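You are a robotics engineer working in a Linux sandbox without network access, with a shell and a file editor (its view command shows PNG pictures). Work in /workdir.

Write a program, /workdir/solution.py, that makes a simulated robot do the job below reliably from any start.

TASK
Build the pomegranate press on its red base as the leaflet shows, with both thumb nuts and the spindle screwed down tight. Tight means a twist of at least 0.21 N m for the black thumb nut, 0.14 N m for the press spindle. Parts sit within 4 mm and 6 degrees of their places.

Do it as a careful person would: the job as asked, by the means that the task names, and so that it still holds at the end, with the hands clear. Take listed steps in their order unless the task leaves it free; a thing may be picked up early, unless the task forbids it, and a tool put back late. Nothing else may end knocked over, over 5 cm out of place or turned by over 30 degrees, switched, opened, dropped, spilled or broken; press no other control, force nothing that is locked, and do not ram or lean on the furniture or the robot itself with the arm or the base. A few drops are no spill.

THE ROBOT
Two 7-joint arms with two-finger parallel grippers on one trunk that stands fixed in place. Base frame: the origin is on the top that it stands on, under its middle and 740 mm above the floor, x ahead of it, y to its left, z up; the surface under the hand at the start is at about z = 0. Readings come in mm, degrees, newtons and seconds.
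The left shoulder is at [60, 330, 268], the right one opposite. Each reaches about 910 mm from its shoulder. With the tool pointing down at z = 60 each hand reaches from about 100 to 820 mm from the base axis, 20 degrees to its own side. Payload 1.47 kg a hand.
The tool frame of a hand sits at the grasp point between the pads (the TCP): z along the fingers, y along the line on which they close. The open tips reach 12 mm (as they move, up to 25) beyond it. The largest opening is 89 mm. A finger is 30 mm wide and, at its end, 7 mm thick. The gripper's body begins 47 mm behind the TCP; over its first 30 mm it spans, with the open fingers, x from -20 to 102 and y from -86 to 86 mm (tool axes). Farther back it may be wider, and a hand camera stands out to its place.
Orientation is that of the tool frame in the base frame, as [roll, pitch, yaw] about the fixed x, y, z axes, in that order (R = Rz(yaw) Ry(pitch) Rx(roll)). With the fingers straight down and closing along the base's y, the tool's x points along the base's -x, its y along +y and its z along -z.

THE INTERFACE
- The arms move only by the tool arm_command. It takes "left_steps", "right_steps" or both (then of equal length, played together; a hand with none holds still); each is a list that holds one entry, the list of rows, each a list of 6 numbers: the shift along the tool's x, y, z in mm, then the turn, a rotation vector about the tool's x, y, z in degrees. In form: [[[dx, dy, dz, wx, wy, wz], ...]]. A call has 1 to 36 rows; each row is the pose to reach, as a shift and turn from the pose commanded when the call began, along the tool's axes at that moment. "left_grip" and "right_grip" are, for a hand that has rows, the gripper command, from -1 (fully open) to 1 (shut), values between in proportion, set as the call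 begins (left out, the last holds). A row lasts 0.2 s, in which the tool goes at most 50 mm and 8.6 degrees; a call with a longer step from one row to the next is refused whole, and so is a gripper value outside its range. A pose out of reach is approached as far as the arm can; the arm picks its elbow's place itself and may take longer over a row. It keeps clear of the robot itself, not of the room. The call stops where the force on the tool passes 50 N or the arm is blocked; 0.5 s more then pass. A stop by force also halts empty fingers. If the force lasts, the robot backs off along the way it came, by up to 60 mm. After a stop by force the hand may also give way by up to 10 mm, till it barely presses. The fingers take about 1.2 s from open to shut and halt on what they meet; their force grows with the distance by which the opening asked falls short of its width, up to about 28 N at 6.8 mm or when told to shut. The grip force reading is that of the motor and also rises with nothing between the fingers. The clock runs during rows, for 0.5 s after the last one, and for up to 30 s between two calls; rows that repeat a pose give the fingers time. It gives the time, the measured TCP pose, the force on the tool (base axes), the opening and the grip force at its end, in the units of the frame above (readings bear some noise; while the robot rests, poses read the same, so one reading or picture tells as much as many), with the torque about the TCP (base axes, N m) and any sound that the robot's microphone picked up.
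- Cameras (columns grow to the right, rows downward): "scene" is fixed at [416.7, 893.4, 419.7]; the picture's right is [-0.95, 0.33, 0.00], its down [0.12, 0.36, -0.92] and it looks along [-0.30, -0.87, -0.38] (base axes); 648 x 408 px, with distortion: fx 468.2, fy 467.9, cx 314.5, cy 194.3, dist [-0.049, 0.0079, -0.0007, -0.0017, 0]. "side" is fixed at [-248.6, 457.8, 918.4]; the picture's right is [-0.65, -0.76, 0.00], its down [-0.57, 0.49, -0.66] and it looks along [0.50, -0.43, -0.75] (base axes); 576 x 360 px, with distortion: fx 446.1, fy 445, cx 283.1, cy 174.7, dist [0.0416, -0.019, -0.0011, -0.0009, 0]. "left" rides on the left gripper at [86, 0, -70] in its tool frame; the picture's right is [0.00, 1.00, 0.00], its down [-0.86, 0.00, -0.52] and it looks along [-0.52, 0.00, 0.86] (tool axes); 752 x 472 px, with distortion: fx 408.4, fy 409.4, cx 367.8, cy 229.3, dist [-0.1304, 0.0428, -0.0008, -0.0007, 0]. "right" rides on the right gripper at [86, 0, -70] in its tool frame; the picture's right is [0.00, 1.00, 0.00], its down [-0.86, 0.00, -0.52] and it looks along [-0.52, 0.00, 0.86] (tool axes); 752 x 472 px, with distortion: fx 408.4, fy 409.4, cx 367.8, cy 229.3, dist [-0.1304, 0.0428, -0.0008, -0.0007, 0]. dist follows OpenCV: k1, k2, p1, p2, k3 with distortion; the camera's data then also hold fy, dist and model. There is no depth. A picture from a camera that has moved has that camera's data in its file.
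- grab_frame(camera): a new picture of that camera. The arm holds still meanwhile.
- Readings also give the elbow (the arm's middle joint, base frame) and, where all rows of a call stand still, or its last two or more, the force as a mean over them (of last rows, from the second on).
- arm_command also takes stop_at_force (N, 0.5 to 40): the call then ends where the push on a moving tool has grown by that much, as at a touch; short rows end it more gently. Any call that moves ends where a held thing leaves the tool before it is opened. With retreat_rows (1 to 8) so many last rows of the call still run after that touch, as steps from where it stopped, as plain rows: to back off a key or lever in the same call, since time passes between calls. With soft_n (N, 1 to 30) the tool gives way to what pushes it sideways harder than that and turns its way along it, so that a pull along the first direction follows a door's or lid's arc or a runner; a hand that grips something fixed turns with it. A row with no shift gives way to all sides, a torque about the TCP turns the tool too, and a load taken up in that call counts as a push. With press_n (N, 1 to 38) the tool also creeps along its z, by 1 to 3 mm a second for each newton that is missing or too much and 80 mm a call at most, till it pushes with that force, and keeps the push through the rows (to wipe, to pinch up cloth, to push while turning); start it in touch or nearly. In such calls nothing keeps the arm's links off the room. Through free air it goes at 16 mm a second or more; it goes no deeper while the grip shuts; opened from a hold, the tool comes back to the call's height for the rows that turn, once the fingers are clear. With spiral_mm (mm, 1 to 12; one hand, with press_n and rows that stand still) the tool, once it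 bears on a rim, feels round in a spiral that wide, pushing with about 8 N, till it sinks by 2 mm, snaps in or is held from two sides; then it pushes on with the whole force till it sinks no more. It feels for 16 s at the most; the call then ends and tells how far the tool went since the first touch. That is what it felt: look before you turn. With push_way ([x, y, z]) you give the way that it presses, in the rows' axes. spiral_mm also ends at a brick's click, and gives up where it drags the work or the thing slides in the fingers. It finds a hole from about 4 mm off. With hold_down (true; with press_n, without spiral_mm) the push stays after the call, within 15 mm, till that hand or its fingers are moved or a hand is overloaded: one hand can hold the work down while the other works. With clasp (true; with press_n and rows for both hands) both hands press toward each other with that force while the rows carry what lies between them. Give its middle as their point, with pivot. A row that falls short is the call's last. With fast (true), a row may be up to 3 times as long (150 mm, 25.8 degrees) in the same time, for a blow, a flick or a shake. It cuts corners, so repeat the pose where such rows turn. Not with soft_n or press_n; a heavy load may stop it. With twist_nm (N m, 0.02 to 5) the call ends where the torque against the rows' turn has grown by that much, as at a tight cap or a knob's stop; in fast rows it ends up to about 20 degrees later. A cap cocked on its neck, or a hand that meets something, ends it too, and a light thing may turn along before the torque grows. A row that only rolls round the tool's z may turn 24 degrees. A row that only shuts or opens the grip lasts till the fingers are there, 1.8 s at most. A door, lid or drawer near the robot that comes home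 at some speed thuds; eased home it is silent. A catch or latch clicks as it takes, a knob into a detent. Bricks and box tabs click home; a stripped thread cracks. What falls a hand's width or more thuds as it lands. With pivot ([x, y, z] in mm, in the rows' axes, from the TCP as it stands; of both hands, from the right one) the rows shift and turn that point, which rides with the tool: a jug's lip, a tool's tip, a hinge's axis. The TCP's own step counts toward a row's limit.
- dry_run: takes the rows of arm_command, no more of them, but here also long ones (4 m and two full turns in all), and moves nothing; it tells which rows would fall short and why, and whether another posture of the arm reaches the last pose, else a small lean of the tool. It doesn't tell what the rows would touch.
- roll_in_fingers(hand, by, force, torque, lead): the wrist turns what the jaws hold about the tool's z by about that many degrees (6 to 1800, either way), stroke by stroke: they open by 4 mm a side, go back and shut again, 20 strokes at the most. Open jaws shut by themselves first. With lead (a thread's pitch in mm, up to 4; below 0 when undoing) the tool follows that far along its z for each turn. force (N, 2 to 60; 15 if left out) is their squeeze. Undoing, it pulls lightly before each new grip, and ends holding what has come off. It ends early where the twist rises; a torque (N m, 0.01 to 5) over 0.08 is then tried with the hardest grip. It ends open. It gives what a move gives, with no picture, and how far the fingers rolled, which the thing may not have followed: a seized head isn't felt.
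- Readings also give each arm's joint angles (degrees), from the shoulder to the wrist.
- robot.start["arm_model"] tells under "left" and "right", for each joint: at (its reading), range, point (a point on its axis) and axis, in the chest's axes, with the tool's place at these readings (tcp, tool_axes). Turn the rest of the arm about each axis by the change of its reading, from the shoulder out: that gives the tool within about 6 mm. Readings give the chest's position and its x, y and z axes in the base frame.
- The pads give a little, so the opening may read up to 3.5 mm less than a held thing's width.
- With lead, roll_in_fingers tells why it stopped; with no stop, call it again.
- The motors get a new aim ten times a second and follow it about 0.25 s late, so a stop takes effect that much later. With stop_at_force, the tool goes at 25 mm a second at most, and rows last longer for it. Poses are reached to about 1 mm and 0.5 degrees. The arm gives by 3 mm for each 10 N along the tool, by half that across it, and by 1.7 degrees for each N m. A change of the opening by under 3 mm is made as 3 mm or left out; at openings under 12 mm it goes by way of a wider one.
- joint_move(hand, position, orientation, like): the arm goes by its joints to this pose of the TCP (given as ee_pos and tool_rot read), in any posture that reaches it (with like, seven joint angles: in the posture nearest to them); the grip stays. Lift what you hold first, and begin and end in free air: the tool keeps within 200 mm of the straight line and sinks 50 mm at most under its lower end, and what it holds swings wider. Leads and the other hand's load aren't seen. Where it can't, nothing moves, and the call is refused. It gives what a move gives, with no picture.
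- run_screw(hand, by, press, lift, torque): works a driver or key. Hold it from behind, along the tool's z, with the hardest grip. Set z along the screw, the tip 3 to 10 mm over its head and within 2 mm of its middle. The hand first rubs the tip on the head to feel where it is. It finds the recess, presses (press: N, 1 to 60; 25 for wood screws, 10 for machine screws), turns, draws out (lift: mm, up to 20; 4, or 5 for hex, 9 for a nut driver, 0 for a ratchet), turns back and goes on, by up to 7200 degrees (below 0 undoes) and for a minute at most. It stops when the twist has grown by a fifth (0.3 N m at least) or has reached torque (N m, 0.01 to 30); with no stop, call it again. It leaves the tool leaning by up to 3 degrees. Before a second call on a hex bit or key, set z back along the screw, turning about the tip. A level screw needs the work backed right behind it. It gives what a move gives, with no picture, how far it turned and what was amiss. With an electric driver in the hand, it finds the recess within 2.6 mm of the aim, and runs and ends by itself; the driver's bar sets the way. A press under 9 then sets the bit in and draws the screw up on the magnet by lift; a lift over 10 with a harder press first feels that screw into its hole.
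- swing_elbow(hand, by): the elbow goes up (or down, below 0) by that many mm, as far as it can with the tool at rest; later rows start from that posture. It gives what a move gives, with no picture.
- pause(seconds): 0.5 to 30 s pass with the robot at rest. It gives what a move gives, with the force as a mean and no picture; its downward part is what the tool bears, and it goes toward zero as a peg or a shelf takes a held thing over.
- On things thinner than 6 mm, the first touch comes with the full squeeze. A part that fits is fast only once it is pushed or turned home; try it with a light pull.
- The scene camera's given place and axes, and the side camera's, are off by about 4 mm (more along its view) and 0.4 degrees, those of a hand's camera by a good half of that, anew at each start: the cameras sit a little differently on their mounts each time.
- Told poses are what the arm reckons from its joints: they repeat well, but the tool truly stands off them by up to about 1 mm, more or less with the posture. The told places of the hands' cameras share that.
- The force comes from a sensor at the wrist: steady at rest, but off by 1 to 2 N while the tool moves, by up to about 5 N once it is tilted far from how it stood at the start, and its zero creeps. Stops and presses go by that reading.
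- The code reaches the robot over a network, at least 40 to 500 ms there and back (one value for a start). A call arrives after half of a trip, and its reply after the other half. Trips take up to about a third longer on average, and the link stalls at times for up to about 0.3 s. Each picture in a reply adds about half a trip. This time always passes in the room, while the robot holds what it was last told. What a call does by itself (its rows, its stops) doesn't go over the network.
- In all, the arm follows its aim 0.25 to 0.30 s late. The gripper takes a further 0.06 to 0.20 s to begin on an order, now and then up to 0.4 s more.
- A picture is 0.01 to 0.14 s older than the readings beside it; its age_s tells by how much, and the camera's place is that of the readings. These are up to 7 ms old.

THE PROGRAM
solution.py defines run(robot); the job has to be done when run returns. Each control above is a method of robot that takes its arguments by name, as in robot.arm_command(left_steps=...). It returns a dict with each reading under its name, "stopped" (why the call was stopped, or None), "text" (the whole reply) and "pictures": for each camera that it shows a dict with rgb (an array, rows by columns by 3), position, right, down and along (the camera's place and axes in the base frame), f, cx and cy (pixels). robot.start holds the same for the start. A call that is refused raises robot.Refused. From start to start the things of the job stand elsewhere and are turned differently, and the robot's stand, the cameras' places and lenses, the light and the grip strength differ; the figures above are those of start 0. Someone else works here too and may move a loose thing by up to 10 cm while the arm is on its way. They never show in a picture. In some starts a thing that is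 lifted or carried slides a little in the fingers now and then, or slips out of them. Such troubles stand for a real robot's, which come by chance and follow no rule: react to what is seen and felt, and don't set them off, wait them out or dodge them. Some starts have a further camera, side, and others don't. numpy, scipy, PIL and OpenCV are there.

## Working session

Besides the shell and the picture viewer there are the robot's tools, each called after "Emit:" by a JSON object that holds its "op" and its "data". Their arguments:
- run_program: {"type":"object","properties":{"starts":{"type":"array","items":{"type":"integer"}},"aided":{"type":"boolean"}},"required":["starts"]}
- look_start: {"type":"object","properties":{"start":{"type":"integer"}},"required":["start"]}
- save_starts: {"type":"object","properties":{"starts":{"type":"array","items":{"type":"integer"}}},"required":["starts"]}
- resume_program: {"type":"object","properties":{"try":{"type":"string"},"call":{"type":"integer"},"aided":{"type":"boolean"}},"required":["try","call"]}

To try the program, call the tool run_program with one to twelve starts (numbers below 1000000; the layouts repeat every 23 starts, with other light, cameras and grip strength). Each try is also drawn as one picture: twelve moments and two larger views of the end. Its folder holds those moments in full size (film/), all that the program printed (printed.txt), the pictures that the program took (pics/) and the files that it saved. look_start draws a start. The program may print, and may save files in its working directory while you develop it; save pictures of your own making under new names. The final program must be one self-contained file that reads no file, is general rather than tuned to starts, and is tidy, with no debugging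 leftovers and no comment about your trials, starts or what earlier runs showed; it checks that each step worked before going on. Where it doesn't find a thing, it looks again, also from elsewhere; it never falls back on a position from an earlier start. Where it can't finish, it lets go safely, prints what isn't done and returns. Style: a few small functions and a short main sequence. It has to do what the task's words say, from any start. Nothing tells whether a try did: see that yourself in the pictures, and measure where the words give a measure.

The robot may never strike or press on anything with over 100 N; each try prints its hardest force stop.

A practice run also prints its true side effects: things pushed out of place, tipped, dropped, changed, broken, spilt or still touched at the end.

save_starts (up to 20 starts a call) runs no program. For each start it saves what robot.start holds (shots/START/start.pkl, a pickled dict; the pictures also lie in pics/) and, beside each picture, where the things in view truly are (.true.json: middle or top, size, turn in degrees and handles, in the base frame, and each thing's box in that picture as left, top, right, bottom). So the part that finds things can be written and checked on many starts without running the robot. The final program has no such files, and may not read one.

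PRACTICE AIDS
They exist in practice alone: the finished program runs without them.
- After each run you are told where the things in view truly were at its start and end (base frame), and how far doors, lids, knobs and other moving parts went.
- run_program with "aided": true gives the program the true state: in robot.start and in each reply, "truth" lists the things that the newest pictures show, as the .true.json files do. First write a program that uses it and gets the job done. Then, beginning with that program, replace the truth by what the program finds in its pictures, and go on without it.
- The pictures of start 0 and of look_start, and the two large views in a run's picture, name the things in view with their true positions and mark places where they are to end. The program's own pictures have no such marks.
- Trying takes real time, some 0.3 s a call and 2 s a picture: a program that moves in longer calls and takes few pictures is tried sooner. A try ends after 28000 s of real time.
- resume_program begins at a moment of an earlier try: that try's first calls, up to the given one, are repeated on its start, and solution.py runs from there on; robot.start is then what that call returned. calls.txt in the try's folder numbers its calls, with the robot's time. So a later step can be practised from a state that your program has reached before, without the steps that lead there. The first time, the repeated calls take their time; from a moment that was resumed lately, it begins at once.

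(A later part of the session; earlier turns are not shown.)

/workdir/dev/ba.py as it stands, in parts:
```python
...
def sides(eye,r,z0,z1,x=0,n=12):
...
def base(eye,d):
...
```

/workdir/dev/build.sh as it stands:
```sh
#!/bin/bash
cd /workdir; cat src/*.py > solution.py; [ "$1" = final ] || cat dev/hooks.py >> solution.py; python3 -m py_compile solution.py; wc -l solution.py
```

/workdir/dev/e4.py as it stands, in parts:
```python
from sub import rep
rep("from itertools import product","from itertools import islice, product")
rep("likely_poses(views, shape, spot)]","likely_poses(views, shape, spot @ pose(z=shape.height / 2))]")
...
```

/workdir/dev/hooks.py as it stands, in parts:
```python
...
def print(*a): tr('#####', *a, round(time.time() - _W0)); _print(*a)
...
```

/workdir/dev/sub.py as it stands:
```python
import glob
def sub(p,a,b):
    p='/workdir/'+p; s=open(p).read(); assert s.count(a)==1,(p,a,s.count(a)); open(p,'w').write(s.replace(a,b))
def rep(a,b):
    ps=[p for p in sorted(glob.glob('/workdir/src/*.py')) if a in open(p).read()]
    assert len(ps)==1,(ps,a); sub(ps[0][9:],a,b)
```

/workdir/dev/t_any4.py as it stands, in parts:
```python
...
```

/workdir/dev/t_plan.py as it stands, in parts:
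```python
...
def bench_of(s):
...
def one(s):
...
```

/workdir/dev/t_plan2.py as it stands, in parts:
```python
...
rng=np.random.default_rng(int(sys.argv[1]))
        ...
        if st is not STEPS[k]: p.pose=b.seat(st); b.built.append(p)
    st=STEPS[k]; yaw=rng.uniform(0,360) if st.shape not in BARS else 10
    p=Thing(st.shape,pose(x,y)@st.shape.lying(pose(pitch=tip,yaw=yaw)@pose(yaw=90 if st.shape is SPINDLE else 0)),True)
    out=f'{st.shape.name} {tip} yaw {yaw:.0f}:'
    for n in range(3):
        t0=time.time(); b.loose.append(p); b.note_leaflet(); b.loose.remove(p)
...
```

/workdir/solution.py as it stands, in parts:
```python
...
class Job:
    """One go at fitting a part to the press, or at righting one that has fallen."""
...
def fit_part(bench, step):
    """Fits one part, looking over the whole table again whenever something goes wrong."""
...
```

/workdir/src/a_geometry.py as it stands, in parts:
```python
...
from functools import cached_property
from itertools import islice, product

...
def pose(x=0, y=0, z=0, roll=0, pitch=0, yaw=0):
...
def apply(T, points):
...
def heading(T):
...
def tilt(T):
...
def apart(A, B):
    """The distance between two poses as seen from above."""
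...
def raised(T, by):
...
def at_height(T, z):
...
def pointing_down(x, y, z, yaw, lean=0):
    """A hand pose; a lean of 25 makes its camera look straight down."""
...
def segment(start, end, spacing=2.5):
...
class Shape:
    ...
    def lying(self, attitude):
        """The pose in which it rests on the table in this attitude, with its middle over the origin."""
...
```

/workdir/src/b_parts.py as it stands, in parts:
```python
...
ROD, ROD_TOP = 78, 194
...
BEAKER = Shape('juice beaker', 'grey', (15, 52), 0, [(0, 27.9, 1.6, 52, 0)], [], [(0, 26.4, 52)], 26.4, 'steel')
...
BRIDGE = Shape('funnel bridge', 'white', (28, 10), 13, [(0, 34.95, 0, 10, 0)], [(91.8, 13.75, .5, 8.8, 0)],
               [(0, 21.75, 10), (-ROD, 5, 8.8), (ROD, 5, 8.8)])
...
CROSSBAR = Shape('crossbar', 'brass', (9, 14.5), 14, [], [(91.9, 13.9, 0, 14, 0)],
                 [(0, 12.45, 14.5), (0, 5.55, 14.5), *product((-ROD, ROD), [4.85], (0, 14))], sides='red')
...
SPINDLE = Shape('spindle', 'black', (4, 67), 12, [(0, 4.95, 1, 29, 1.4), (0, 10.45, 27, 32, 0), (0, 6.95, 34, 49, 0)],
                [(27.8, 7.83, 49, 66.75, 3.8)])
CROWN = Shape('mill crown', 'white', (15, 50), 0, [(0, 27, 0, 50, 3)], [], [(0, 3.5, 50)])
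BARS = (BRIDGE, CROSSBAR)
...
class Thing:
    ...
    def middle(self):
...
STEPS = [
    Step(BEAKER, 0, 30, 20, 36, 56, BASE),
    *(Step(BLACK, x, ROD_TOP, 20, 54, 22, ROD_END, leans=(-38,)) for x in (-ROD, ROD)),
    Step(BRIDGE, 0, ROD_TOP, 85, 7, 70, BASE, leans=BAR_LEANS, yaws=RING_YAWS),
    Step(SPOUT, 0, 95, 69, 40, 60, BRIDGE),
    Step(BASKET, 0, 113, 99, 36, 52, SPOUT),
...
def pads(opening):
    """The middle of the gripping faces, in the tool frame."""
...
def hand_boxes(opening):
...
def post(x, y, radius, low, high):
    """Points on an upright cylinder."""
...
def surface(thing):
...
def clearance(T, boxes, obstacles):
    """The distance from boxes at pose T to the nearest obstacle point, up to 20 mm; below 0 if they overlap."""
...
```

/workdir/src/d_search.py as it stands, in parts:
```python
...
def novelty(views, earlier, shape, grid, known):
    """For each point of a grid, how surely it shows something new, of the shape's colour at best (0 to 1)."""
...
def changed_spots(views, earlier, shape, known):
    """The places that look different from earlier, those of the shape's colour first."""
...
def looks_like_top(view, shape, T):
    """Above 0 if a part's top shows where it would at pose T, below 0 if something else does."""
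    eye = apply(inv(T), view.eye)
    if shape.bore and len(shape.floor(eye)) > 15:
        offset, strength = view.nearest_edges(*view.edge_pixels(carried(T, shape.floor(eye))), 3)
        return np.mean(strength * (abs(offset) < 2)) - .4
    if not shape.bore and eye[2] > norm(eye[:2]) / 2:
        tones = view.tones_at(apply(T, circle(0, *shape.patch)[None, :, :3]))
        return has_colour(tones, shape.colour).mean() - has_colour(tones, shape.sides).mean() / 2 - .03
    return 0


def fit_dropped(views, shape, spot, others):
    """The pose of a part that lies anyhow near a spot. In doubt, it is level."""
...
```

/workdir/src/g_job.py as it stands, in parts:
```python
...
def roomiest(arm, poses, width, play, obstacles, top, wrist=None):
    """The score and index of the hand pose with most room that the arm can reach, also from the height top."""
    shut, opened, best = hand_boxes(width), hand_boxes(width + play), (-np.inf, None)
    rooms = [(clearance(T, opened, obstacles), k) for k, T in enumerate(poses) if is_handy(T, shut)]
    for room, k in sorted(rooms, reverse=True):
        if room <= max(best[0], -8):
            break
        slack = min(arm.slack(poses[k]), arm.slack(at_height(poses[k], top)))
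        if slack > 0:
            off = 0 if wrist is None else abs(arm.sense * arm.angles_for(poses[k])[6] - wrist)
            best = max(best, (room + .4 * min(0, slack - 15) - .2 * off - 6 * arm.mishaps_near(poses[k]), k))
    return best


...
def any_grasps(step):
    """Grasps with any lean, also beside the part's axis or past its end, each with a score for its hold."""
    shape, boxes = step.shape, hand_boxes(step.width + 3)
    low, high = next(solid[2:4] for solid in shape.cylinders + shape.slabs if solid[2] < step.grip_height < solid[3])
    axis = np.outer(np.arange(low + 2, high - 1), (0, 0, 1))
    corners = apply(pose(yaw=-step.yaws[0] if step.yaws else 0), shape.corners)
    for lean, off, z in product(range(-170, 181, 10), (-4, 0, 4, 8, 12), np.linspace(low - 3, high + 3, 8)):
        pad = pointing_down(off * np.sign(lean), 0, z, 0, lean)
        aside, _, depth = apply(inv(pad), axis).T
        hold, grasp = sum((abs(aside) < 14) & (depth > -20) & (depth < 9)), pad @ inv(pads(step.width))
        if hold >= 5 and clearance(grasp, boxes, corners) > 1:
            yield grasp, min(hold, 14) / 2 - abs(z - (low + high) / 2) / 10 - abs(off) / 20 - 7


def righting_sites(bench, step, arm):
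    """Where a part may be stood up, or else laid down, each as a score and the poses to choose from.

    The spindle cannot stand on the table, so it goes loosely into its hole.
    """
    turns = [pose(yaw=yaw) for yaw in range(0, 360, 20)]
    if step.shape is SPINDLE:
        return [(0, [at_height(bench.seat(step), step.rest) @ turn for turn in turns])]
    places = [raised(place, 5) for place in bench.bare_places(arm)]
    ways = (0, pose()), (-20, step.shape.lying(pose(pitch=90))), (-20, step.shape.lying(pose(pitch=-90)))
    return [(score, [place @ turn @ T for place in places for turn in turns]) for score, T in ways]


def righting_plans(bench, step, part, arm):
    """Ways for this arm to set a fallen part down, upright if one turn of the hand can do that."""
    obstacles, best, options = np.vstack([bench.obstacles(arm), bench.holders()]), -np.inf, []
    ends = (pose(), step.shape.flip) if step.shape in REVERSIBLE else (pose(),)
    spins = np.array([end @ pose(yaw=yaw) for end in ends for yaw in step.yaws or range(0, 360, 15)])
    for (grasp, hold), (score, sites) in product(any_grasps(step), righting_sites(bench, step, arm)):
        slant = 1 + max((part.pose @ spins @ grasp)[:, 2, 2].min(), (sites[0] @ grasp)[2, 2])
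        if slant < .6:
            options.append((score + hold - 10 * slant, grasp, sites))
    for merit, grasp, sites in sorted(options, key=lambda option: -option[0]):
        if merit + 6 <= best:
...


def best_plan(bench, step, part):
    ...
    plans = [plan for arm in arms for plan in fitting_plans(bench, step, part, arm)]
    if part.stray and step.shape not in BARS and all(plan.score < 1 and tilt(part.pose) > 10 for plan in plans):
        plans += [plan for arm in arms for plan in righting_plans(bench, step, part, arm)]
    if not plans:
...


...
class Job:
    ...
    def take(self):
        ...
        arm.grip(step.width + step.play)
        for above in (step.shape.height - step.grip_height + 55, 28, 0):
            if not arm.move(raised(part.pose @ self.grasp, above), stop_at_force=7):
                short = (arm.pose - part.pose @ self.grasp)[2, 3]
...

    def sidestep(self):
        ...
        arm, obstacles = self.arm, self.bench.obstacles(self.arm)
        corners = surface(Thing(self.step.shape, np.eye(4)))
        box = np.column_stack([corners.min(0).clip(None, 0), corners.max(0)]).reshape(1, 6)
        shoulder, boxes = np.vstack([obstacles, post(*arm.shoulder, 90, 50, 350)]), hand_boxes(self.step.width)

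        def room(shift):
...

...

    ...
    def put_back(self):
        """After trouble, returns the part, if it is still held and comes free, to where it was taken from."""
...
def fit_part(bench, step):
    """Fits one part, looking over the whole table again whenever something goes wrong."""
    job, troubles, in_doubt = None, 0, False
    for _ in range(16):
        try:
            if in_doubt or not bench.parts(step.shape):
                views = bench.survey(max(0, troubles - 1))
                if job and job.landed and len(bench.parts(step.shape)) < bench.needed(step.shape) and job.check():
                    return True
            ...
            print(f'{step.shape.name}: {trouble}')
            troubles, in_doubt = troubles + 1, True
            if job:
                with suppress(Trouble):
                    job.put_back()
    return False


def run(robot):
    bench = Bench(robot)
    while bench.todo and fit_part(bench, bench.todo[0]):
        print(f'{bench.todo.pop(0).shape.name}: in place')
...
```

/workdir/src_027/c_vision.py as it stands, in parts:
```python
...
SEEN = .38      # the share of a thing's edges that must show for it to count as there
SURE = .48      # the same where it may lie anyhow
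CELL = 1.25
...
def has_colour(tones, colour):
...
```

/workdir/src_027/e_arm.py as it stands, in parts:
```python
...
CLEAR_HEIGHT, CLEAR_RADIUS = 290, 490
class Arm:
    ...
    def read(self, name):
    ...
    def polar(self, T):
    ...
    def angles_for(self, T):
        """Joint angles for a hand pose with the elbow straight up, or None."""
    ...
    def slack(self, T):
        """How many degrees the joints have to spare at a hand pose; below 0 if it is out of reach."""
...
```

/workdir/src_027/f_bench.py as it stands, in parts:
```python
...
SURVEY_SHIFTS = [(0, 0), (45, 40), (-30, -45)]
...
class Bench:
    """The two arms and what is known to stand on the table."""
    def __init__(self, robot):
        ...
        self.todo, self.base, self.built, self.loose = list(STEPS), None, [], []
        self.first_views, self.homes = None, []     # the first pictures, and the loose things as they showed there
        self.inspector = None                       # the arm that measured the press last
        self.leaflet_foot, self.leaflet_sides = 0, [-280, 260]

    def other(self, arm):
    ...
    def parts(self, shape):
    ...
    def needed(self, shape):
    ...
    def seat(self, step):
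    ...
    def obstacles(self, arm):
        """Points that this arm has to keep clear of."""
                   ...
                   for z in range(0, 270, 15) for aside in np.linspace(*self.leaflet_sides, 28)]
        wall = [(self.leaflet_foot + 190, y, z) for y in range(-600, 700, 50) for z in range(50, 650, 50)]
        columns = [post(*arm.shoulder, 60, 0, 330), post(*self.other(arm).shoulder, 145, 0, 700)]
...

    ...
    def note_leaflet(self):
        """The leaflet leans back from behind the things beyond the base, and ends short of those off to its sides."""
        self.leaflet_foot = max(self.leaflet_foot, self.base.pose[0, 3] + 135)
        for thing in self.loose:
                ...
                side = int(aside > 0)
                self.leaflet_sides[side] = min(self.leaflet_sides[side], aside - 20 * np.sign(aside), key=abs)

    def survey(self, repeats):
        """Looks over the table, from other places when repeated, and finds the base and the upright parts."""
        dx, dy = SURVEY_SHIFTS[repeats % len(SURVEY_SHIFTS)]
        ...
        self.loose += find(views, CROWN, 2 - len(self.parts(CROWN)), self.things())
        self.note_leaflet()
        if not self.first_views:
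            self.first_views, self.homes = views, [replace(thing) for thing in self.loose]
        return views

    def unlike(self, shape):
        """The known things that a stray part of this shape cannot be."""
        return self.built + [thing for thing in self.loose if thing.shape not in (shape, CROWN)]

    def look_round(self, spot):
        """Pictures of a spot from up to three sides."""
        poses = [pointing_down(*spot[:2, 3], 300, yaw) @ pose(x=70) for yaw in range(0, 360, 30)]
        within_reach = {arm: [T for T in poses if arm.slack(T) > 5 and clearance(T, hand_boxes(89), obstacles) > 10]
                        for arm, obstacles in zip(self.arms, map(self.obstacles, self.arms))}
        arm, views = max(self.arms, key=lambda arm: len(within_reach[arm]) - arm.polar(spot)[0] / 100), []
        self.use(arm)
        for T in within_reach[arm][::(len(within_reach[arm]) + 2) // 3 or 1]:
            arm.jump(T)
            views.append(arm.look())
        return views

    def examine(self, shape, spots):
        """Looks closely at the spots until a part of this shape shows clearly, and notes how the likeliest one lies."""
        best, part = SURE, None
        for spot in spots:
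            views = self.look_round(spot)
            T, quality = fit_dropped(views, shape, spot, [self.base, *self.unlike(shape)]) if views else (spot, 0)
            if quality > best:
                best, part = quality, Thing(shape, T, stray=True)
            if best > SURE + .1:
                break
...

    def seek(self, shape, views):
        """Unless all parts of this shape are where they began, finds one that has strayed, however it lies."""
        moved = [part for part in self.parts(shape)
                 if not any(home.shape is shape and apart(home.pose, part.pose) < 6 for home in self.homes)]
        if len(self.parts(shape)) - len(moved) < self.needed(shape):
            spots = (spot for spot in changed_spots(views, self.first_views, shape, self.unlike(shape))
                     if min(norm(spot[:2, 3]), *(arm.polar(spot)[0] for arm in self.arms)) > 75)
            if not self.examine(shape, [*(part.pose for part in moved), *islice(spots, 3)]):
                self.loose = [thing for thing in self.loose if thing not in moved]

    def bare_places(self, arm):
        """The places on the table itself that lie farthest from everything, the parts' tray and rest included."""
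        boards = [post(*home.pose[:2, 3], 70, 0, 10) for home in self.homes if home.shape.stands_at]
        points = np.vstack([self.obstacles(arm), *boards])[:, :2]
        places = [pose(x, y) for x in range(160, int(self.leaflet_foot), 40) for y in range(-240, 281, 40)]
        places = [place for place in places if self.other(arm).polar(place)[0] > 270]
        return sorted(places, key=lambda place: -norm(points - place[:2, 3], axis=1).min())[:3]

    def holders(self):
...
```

```bash
cd /workdir; cat > tmp/ed3.py <<'E'
from sub import sub, rep
rep("has_colour(tones, shape.sides).mean() / 2 - .03", "has_colour(tones, shape.sides).mean() / 2")
rep("SURE = .48      # the same where it may lie anyhow", "SURE = .52      # the same where it may lie anyhow")
# ---- bench
rep('''        self.first_views, self.homes = None, []     # the first pictures, and the loose things as they showed there''',
    '''        self.first_views, self.homes = [], []       # the first pictures, and the loose things as they showed there''')
rep('''        self.leaflet_foot, self.leaflet_sides = 0, [-280, 260]
''', '''        self.leaflet_foot, self.leaflet_sides, self.wall = 0, [-280, 260], None
''')
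rep("wall = [(self.leaflet_foot + 190, y, z) for y", "wall = [(self.wall, y, z) for y")
rep('''        """The leaflet leans back from behind the things beyond the base, and ends short of those off to its sides."""
''', '''        """The leaflet leans on the wall from behind the things beyond the base, and ends short of those beside it."""
''')
rep('''                self.leaflet_sides[side] = min(self.leaflet_sides[side], aside - 20 * np.sign(aside), key=abs)
''', '''                self.leaflet_sides[side] = min(self.leaflet_sides[side], aside - 20 * np.sign(aside), key=abs)
        self.wall = self.wall or self.leaflet_foot + 190
        self.leaflet_foot = min(self.leaflet_foot, self.wall - 150)
''')
rep('''        self.note_leaflet()
        if not self.first_views:
            self.first_views, self.homes = views, [replace(thing) for thing in self.loose]
        return views

    def unlike(self, shape):
        """The known things that a stray part of this shape cannot be."""
        return self.built + [thing for thing in self.loose if thing.shape not in (shape, CROWN)]
''', '''        self.note_leaflet()
        return views

    def take_stock(self):
        """Notes how everything stands before anything is touched."""
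        for repeats in range(len(SURVEY_SHIFTS)):
            with suppress(Trouble):
                self.first_views = self.survey(repeats)
                self.homes = [replace(thing) for thing in self.loose]
                if all(len(self.parts(step.shape)) == self.needed(step.shape) for step in self.todo):
                    return

    def has_moved(self, thing):
        return not any(home.shape is thing.shape and apart(home.pose, thing.pose) < 6 for home in self.homes)

    def unlike(self, shape):
        """The known things that a stray part of this shape cannot be."""
        return self.built + [thing for thing in self.loose
                             if thing.shape is not shape and not (thing.shape is CROWN and self.has_moved(thing))]

    def is_worth_a_look(self, spot):
        """Whether a spot is clear of the robot's own trunk and columns, and short of the next workplace."""
        place = spot[:2, 3]
        columns = min(norm(place - arm.shoulder * (1, 1.15)) for arm in self.arms)
        return norm(place) > 75 and columns > 110 and place[1] < self.base.pose[1, 3] + 420
''')
rep('''        """Looks closely at the spots until a part of this shape shows clearly, and notes how the likeliest one lies."""
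        best, part = SURE, None
        for spot in spots:
            views = self.look_round(spot)
            T, quality = fit_dropped(views, shape, spot, [self.base, *self.unlike(shape)]) if views else (spot, 0)
            if quality > best:
                best, part = quality, Thing(shape, T, stray=True)
''', '''        """Looks closely at the spots until a part of this shape shows clearly, and notes the likeliest one."""
        best, part = SURE, None
        for spot in spots:
            views = self.look_round(spot)
            if views:
                T, quality = fit_dropped(views, shape, spot, [self.base, *self.unlike(shape)])
                thing = Thing(shape, T, stray=True)
                inner = .7 * surface(thing) + .3 * thing.middle[:3, 3]
                new = max(novelty(views, self.first_views, shape, inner[None], []).mean(), .7 * (apart(T, spot) < 4))
                best, part = max((best, part), (quality + .4 * (new - .45), thing), key=lambda pair: pair[0])
''')
rep('''        moved = [part for part in self.parts(shape)
                 if not any(home.shape is shape and apart(home.pose, part.pose) < 6 for home in self.homes)]
        if len(self.parts(shape)) - len(moved) < self.needed(shape):
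            spots = (spot for spot in changed_spots(views, self.first_views, shape, self.unlike(shape))
                     if min(norm(spot[:2, 3]), *(arm.polar(spot)[0] for arm in self.arms)) > 75)
            if not self.examine(shape, [*(part.pose for part in moved), *islice(spots, 3)]):
                self.loose = [thing for thing in self.loose if thing not in moved]

    def bare_places(self, arm):
        """The places on the table itself that lie farthest from everything, the parts' tray and rest included."""
        boards = [post(*home.pose[:2, 3], 70, 0, 10) for home in self.homes if home.shape.stands_at]
        points = np.vstack([self.obstacles(arm), *boards])[:, :2]
        places = [pose(x, y) for x in range(160, int(self.leaflet_foot), 40) for y in range(-240, 281, 40)]
        places = [place for place in places if self.other(arm).polar(place)[0] > 270]
        return sorted(places, key=lambda place: -norm(points - place[:2, 3], axis=1).min())[:3]
''', '''        moved = list(filter(self.has_moved, self.parts(shape)))
        if len(self.parts(shape)) - len(moved) < self.needed(shape):
            spots = [*(part.pose for part in moved), *changed_spots(views, self.first_views, shape, self.unlike(shape))]
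            self.loose = [thing for thing in self.loose if thing not in moved]
            self.examine(shape, list(filter(self.is_worth_a_look, spots))[:3 + len(moved)])

    def bare_sites(self, arm, shape, attitude):
        """Poses for a part on the table itself, far from everything, the parts' tray and rest included."""
        boards = [post(*home.pose[:2, 3], 70, 0, 10) for home in self.homes if home.shape.stands_at]
        points = np.vstack([self.obstacles(arm), *boards])
        places = [pose(x, y, 5) for x in range(160, int(self.leaflet_foot), 40) for y in range(-240, 281, 40)]
        places = [place for place in places if self.other(arm).polar(place)[0] > 270]
        places.sort(key=lambda place: -norm(points[:, :2] - place[:2, 3], axis=1).min())
        sites = [place @ pose(yaw=yaw) @ shape.lying(attitude) for place in places[:3] for yaw in range(0, 360, 20)]
        return [site for site in sites if clearance(site, shape.box, points) > 8]
''')
rep("from itertools import islice, product", "from itertools import product")
# ---- planner
rep('''        slack = min(arm.slack(poses[k]), arm.slack(at_height(poses[k], top)))
''', '''        slack = min(arm.slack(at_height(poses[k], z)) for z in np.linspace(poses[k][2, 3], top, 3))
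''')
rep('''    low, high = next(solid[2:4] for solid in shape.cylinders + shape.slabs if solid[2] < step.grip_height < solid[3])
    axis = np.outer(np.arange(low + 2, high - 1), (0, 0, 1))
    corners = apply(pose(yaw=-step.yaws[0] if step.yaws else 0), shape.corners)
    for lean, off, z in product(range(-170, 181, 10), (-4, 0, 4, 8, 12), np.linspace(low - 3, high + 3, 8)):
        pad = pointing_down(off * np.sign(lean), 0, z, 0, lean)
''', '''    low, high = next(solid[2:4] for solid in shape.cylinders + shape.slabs if solid[2] < step.grip_height < solid[3])
    axis, offs, past = np.outer(np.arange(low + 2, high - 1), (0, 0, 1)), (-4, 0, 4, 8, 12), 3
    if shape is CROSSBAR:
        axis, offs, past = segment((-ROD, 0, high / 2), (ROD, 0, high / 2), 1)[:, :3], range(-60, 61, 20), 6
    corners = apply(pose(yaw=-step.yaws[0] if step.yaws else 0), shape.corners)
    for lean, off, z in product(range(-170, 181, 10), offs, np.linspace(low - past, high + past, 8)):
        pad = pointing_down(off * np.sign(lean or 1), 0, z, 0, lean)
''')
rep('''    """Where a part may be stood up, or else laid down, each as a score and the poses to choose from.

    The spindle cannot stand on the table, so it goes loosely into its hole.
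    """
    turns = [pose(yaw=yaw) for yaw in range(0, 360, 20)]
    if step.shape is SPINDLE:
        return [(0, [at_height(bench.seat(step), step.rest) @ turn for turn in turns])]
    places = [raised(place, 5) for place in bench.bare_places(arm)]
    ways = (0, pose()), (-20, step.shape.lying(pose(pitch=90))), (-20, step.shape.lying(pose(pitch=-90)))
    return [(score, [place @ turn @ T for place in places for turn in turns]) for score, T in ways]
''', '''    """Where a part may be set upright, or else tipped or upside down, each as a score and the poses to choose from.

    The spindle cannot stand on the table, so it goes loosely into its hole.
    """
    if step.shape is SPINDLE:
        return [(0, [at_height(bench.seat(step), step.rest) @ pose(yaw=yaw) for yaw in range(0, 360, 20)])]
    ways = [(-score, bench.bare_sites(arm, step.shape, pose(pitch=tip)))
            for score, tip in ((0, 0), (20, 90), (20, -90), (32, 180))]
    return [(score, sites) for score, sites in ways if sites]
''')
rep('''    """Ways for this arm to set a fallen part down, upright if one turn of the hand can do that."""''',
    '''    """Ways for this arm to set a fallen part down where there is room, upright if one turn of the hand can do that."""''')
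rep('''    if part.stray and step.shape not in BARS and all(plan.score < 1 and tilt(part.pose) > 10 for plan in plans):
''', '''    if part.stray and step.shape is not BRIDGE and all(plan.score < (tilt(part.pose) > 10) * 3 - 2 for plan in plans):
''')
# ---- job
rep('''        for above in (step.shape.height - step.grip_height + 55, 28, 0):
''', '''        overhang = surface(part)[:, 2].max() - (part.pose @ self.grasp @ pads(step.width))[2, 3]
        for above in max(overhang, 0) + 55, 28, 0:
''')
rep('''        corners = surface(Thing(self.step.shape, np.eye(4)))
        box = np.column_stack([corners.min(0).clip(None, 0), corners.max(0)]).reshape(1, 6)
        shoulder, boxes = np.vstack([obstacles, post(*arm.shoulder, 90, 50, 350)]), hand_boxes(self.step.width)
''', '''        shoulder = np.vstack([obstacles, post(*arm.shoulder, 90, 50, 350)])
        box, boxes = self.step.shape.box, hand_boxes(self.step.width)
''')
rep('''    job, troubles, in_doubt = None, 0, False
    for _ in range(16):
        try:
            if in_doubt or not bench.parts(step.shape):
                views = bench.survey(max(0, troubles - 1))
''', '''    job, troubles, in_doubt = None, Counter(), False
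    for _ in range(12):
        try:
            if in_doubt or not bench.parts(step.shape):
                views = bench.survey(max(0, troubles.total() - 1))
''')
rep('''            troubles, in_doubt = troubles + 1, True
            if job:
                with suppress(Trouble):
                    job.put_back()
    return False


def run(robot):
    bench = Bench(robot)
''', '''            troubles[str(trouble)] += 1
            in_doubt = True
            if job:
                with suppress(Trouble):
                    job.put_back()
            if troubles[str(trouble)] == 4:
                break
    return False


def run(robot):
    bench = Bench(robot)
    bench.take_stock()
''')
E
PYTHONPATH=dev python3 tmp/ed3.py; dev/build.sh; cd dev; python3 - <<'E'
import re
s=open('t_plan2.py').read()
s=s.replace("CASES=[","CASES=[(9,180,0,(325,210)),(9,180,0,(300,300)),(9,180,0,(300,-60)),(0,180,0,(23,-79)),(0,180,0,(200,-120)),(5,180,0,(130,30))] if sys.argv[2:] else [")
s=s.replace("yaw=rng.uniform(0,360) if st.shape not in BARS else 10","yaw=rng.uniform(0,360) if st.shape not in BARS else -38 if x==325 else 10").replace("for n in range(3)","for n in range(4)")
open('t_plan2.py','w').write(s)
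E
(python3 t_plan2.py 6 x > ../tmp/p6.txt 2>&1 &  python3 t_plan2.py 10 x > ../tmp/p10.txt 2>&1; wait); cat ../tmp/p6.txt ../tmp/p10.txt
```

```text
1562 solution.py
crossbar 180 yaw -38: | r s-26 hand 50->40 pad 40,-6 to [206 -82  96] tilt 90 9s | r s-16 hand 30->30 pad 0,5 to [206 -82  96] tilt 90 9s | r s-16 hand 30->30 pad 0,5 to [206 -82  96] tilt 90 9s | r s-16 hand 30->30 pad 0,5 to [206 -82  96] tilt 90 8s
crossbar 180 yaw 10: | l s-27 hand 0->0 pad 0,1 to [280 -80  19] tilt 180 4s | r s-23 hand 40->50 pad 0,-6 to [206 -82  96] tilt 90 7s | r s-16 hand 30->30 pad 0,5 to [206 -82  96] tilt 90 9s | r s-16 hand 30->30 pad 0,5 to [206 -82  96] tilt 90 10s
crossbar 180 yaw 10: | l s-23 hand 40->50 pad 0,-6 to [286 -77  96] tilt 90 7s | r s1 hand 40->50 pad 0,16 to [200 -80   5] tilt 0 8s | l s17 hand 0->0 pad 0,12 to [256  89 171] tilt 0 2s
juice beaker 180 yaw 194: | r s-25 hand 40->50 pad 12,31 to [259 -96  32] tilt 90 23s | l s-3 hand 33->60 pad 8,23 to [200 -80   3] tilt 0 12s | l s20 hand 0->0 pad 0,36 to [256  89  19] tilt 0 1s
juice beaker 180 yaw 124: | r s-18 hand 40->50 pad 0,23 to [224 -88  32] tilt 90 3s | r s-5 hand 33->60 pad 8,23 to [200 -80   3] tilt 0 11s | l s20 hand 0->0 pad 0,36 to [256  89  19] tilt 0 1s
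seed basket 180 yaw 133: | r s-18 hand 40->50 pad 0,22 to [219 -96  30] tilt 90 6s | r s1 hand 42->50 pad 4,37 to [ 159 -120    3] tilt 0 13s | r s20 hand 0->0 pad 0,36 to [256  89  98] tilt 0 1s
crossbar 180 yaw -38: | l s-30 hand 0->0 pad 60,1 to [199 -79  19] tilt 180 12s | r s-23 hand 40->50 pad 0,-6 to [ 163 -166   96] tilt 90 7s | r s-13 hand 30->60 pad 20,16 to [199 -79   5] tilt 0 6s | l s17 hand 0->0 pad 0,12 to [375 130 172] tilt 0 2s
crossbar 180 yaw 10: | l s-23 hand 40->50 pad 0,-6 to [152 120  96] tilt 90 3s | l s1 hand 40->50 pad 0,16 to [199 -79   5] tilt 0 4s | l s17 hand 0->0 pad 0,12 to [375 130 172] tilt 0 2s
crossbar 180 yaw 10: | l s-22 hand 50->40 pad 0,-6 to [165 124  96] tilt 90 6s | l s-16 hand 30->30 pad 0,5 to [165 124  96] tilt 90 4s | l s-16 hand 30->30 pad 0,5 to [165 124  96] tilt 90 4s | l s-16 hand 30->30 pad 0,5 to [165 124  96] tilt 90 4s
juice beaker 180 yaw 344: | r s-25 hand 40->50 pad 8,31 to [ 173 -120   32] tilt 90 26s | r s15 hand 61->30 pad 0,36 to [375 130  20] tilt 0 0s
juice beaker 180 yaw 75: | r s-18 hand 50->40 pad 0,23 to [ 179 -103   32] tilt 90 2s | r s-14 hand 15->0 pad 0,23 to [ 135 -111   32] tilt 90 7s | r s15 hand 61->30 pad 0,36 to [375 130  20] tilt 0 0s
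seed basket 180 yaw 298: | r s-18 hand 50->40 pad 0,22 to [ 136 -151   30] tilt 90 4s | r s2 hand 40->50 pad 0,22 to [199 -79   3] tilt 0 2s | l s20 hand 0->0 pad 0,36 to [375 130  99] tilt 0 1s
```

```bash
cd /workdir; cat > tmp/ed4.py <<'E'
from sub import sub, rep
rep('''def righting_sites(bench, step, arm):
    """Where a part may be set upright, or else tipped or upside down, each as a score and the poses to choose from.

    The spindle cannot stand on the table, so it goes loosely into its hole.
    """
''', '''def righting_sites(bench, step, arm):
    """Where a part may be set upright, or else tipped or upside down, each as a score and the poses to choose from.

    A tipped part must leave room for a new grasp from its top.
    The spindle cannot stand on the table, so it goes loosely into its hole.
    """
''')
rep('''    ways = [(-score, bench.bare_sites(arm, step.shape, pose(pitch=tip)))
            for score, tip in ((0, 0), (20, 90), (20, -90), (32, 180))]
    return [(score, sites) for score, sites in ways if sites]
''', '''    obstacles, middle = bench.obstacles(arm), step.shape.height / 2
    anew = np.array([pointing_down(0, 0, middle + 5, yaw, lean) for yaw in (0, 180) for lean in (-45, 45)])
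    ways = [(-20, [site for site in bench.bare_sites(arm, step.shape, pose(pitch=tip))
                   if roomiest(arm, site @ anew, step.width, step.play, obstacles, CLEAR_HEIGHT)[0] > 2])
            for tip in (90, -90)]
    ways += [(score, bench.bare_sites(arm, step.shape, pose(pitch=tip))) for score, tip in ((0, 0), (-32, 180))]
    return [(score, sites) for score, sites in ways if sites]
''')
E
PYTHONPATH=dev python3 tmp/ed4.py; cd dev; cat > t_x.py <<'E'
from t_plan import *
b=bench_of(10); st=STEPS[0]; b.loose=[t for t in b.loose if t.shape is not BEAKER]
p=Thing(BEAKER,pose(23.2,-79.2,50.4)@pose(pitch=178),True)
P=best_plan(b,st,p); T=p.pose@P.grasp; print(P.score,P.arm.side,T[:3,3],heading(T),180-tilt(T))
for z in np.linspace(T[2,3],290,8): print(round(z),P.arm.slack(at_height(T,z)),P.arm.angles_for(at_height(T,z)))
for yaw,lean in((-45,42),(-45,-42),(135,42),(135,-42)):
  print(yaw,lean)
  for z in (45,120,200,290):
    T=pointing_down(36.8,-92.6,z,yaw,lean); print('  ',z,round(P.arm.slack(T)),P.arm.angles_for(T))
E
python3 t_x.py; (python3 t_plan2.py 6 x > ../tmp/p6.txt 2>&1 &  python3 t_plan2.py 10 x > ../tmp/p10.txt 2>&1; wait); cat ../tmp/p6.txt ../tmp/p10.txt
```

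```text
-24.455969992047155 right [ 37.35 -86.93  28.95] 150.0151157616785 38.278830967036214
29 18.005647209536477 [ 74.42 -13.09   0.   175.05  81.99  37.03  28.04]
66 9.485153420127062 [ 72.04 -28.43   0.   178.63  66.16  41.23  45.58]
104 5.861389709949435 [ 68.25 -41.86   0.   179.53  53.45  49.51  59.21]
141 12.872949628458741 [ 64.96 -51.37   0.   177.78  46.1   58.66  67.9 ]
178 27.208192071495205 [ 62.5  -57.01   0.   174.2   42.28  66.75  73.41]
215 45.83645970975283 [ 60.66 -59.87   0.   169.54  40.21  73.51  77.33]
253 60.89131530822594 [ 59.1  -60.86   0.   164.2   39.11  79.35  80.29]
290 61.480702696165395 [ 57.87 -60.58   0.   158.35  38.52  84.45  82.86]
-45 42
   45 -7 [  76.22  -25.64    0.    182.7    92.97   34.96 -144.43]
   120 -33 [  65.77  -66.49    0.    189.34   51.62   52.94 -100.22]
   200 3 [ 58.43 -76.94   0.   180.17  43.47  71.24 -89.11]
   290 58 [ 54.66 -74.06   0.   165.51  41.71  82.46 -83.76]
-45 -42
   45 55 [110.21   9.41   0.   143.67 -17.72  67.2  -11.89]
   120 68 [111.02  -2.14   0.   141.68 -16.02  80.28 -15.52]
   200 66 [111.78 -10.66   0.   135.86 -15.34  94.25 -18.85]
   290 51 [112.57 -15.37   0.   125.31 -15.68 109.14 -22.31]
135 42
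   45 -3 [110.21   9.44   0.   143.65 -17.72  67.19 168.12]
   120 1 [111.03  -2.11   0.   141.67 -16.01  80.27 164.49]
   200 4 [111.79 -10.64   0.   135.85 -15.34  94.23 161.16]
   290 7 [112.58 -15.35   0.   125.31 -15.68 109.13 157.7 ]
135 -42
   45 -7 [ 76.26 -25.68   0.   182.7   92.97  34.94  35.62]
   120 -33 [ 65.82 -66.49   0.   189.33  51.61  52.92  79.82]
   200 3 [ 58.48 -76.93   0.   180.16  43.47  71.21  90.93]
   290 58 [ 54.71 -74.05   0.   165.49  41.71  82.43  96.28]
crossbar 180 yaw -38: | r s-26 hand 50->40 pad 40,-6 to [193 -82  96] tilt 90 15s | l s0 hand 30->60 pad 0,16 to [200 -80   5] tilt 0 18s | l s17 hand 0->0 pad 0,12 to [256  89 171] tilt 0 3s
crossbar 180 yaw 10: | l s-27 hand 0->0 pad 0,1 to [280 -80  19] tilt 180 6s | r s-23 hand 40->50 pad 0,-6 to [203 -86  96] tilt 90 12s | r s1 hand 40->50 pad 0,16 to [200 -80   5] tilt 0 21s | l s17 hand 0->0 pad 0,12 to [256  89 171] tilt 0 3s
crossbar 180 yaw 10: | l s-23 hand 40->50 pad 0,-6 to [246 -80  96] tilt 90 13s | r s0 hand 40->50 pad 0,16 to [200 -80   5] tilt 0 15s | l s17 hand 0->0 pad 0,12 to [256  89 171] tilt 0 3s
juice beaker 180 yaw 194: | r s-25 hand 40->50 pad 12,31 to [ 133 -120   32] tilt 90 29s | r s10 hand 61->30 pad 0,36 to [256  89  19] tilt 0 0s
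juice beaker 180 yaw 124: | r s-18 hand 40->50 pad 0,23 to [ 133 -120   32] tilt 90 6s | r s2 hand 52->40 pad 0,23 to [200 -80   3] tilt 0 4s | l s20 hand 0->0 pad 0,36 to [256  89  19] tilt 0 1s
seed basket 180 yaw 133: | r s-18 hand 40->50 pad 0,22 to [ 134 -120   30] tilt 90 7s | r s13 hand 61->30 pad 0,36 to [256  89  98] tilt 0 0s
crossbar 180 yaw -38: | l s-30 hand 0->0 pad 60,1 to [199 -79  19] tilt 180 18s | r s-23 hand 40->50 pad 0,-6 to [ 152 -160   96] tilt 90 13s | r s1 hand 40->50 pad 0,16 to [199 -79   5] tilt 0 6s | l s17 hand 0->0 pad 0,12 to [375 130 172] tilt 0 3s
crossbar 180 yaw 10: | l s-23 hand 40->50 pad 0,-6 to [152 120  96] tilt 90 7s | l s1 hand 40->50 pad 0,16 to [199 -79   5] tilt 0 7s | l s17 hand 0->0 pad 0,12 to [375 130 172] tilt 0 2s
crossbar 180 yaw 10: | l s-22 hand 50->40 pad 0,-6 to [152 120  96] tilt 90 13s | l s1 hand 40->50 pad 0,16 to [199 -79   5] tilt 0 7s | l s17 hand 0->0 pad 0,12 to [375 130 172] tilt 0 3s
juice beaker 180 yaw 344: | r s-25 hand 40->50 pad 8,31 to [ 173 -120   32] tilt 90 33s | r s15 hand 61->30 pad 0,36 to [375 130  20] tilt 0 0s
juice beaker 180 yaw 75: | r s-18 hand 50->40 pad 0,23 to [ 185 -119   32] tilt 90 5s | r s2 hand 50->40 pad 0,23 to [ 159 -120    3] tilt 0 5s | r s20 hand 0->0 pad 0,36 to [375 130  20] tilt 0 1s
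seed basket 180 yaw 298: | r s-18 hand 50->40 pad 0,22 to [ 136 -151   30] tilt 90 9s | r s2 hand 40->50 pad 0,22 to [199 -79   3] tilt 0 5s | l s20 hand 0->0 pad 0,36 to [375 130  99] tilt 0 1s
```

```bash
cd /workdir; cat > dev/x_flip.py <<'E'

class Skip(Exception): pass
_carry = Job.carry
def carry(self):
    if self.step.shape is not BEAKER and not self.righting: raise Skip(self)
    _carry(self)
Job.carry = carry
def _run(robot):
    bench = Bench(robot); bench.take_stock()
    for i in ((9, 0) if int(bench.base.pose[1, 3]) % 2 else (9, 5)):
        step = STEPS[i]; part = bench.parts(step.shape)[0]; part.pose = part.pose @ step.shape.flip; part.stray = True
        job = None
        try:
            for _ in range(4):
                job = Job(bench, step); job.run(); part = job.part; bench.loose.append(part)
                part.pose = raised(part.pose, -apply(part.pose, step.shape.corners)[:, 2].min())
                if tilt(part.pose) < 20: break
        except Trouble as t:
            print('SETUP', t)
            if job: job.put_back()
        print('SETUP done', step.shape.name)
        bench.loose = [t for t in bench.loose if t.shape is not step.shape]
        try:
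            if fit_part(bench, step): bench.todo.remove(step); print(step.shape.name, 'in place')
            else: print(step.shape.name, 'FAILED')
        except Skip as s:
            job = s.args[0]; print(step.shape.name, 'ready'); job.put_back(); job.part.stray = False; bench.loose.append(job.part)
            bench.homes = [h for h in bench.homes if h.shape is not step.shape] + [replace(job.part)]
E
cat src/*.py dev/hooks.py dev/x_flip.py > solution.py; python3 -m py_compile solution.py; cd dev; timeout 500 python3 t_any4.py 027_start10:18:BEAKER 027_start10:86:BEAKER 027_start6:104:CROSSBAR 027_start11:106:CROSSBAR 027_start18:111:CROSSBAR 027_start13:61:BASKET 026_start5:141:BEAKER 026_start9:70:BEAKER 026_start5:126:BEAKER
```

```text
027_start10:18:BEAKER q 0.50 -> 0.49 [-0.36  0.04  1.4 ] tilt 178 180 25s
027_start10:86:BEAKER q 0.49 -> 0.44 [-0.56  0.38  1.18] tilt 180 180 24s
027_start6:104:CROSSBAR q 0.77 -> 0.85 [-0.25  1.26  2.59] tilt 180 180 32s
027_start11:106:CROSSBAR q 0.71 -> 0.75 [ 0.3   0.55 -0.51] tilt 172 172 31s
027_start18:111:CROSSBAR q 0.68 -> 0.68 [0.02 0.98 0.8 ] tilt 0 0 31s
027_start13:61:BASKET q 0.71 -> 0.71 [-0.35  0.46  1.21] tilt 0 0 25s
026_start5:141:BEAKER q 0.69 -> 0.69 [-0.33  0.92  1.89] tilt 90 90 27s
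026_start9:70:BEAKER q 0.68 -> 0.69 [ 1.16 -0.13  0.77] tilt 90 90 29s
026_start5:126:BEAKER q 0.50 -> 0.50 [0.65 0.14 0.66] tilt 0 0 30s
```

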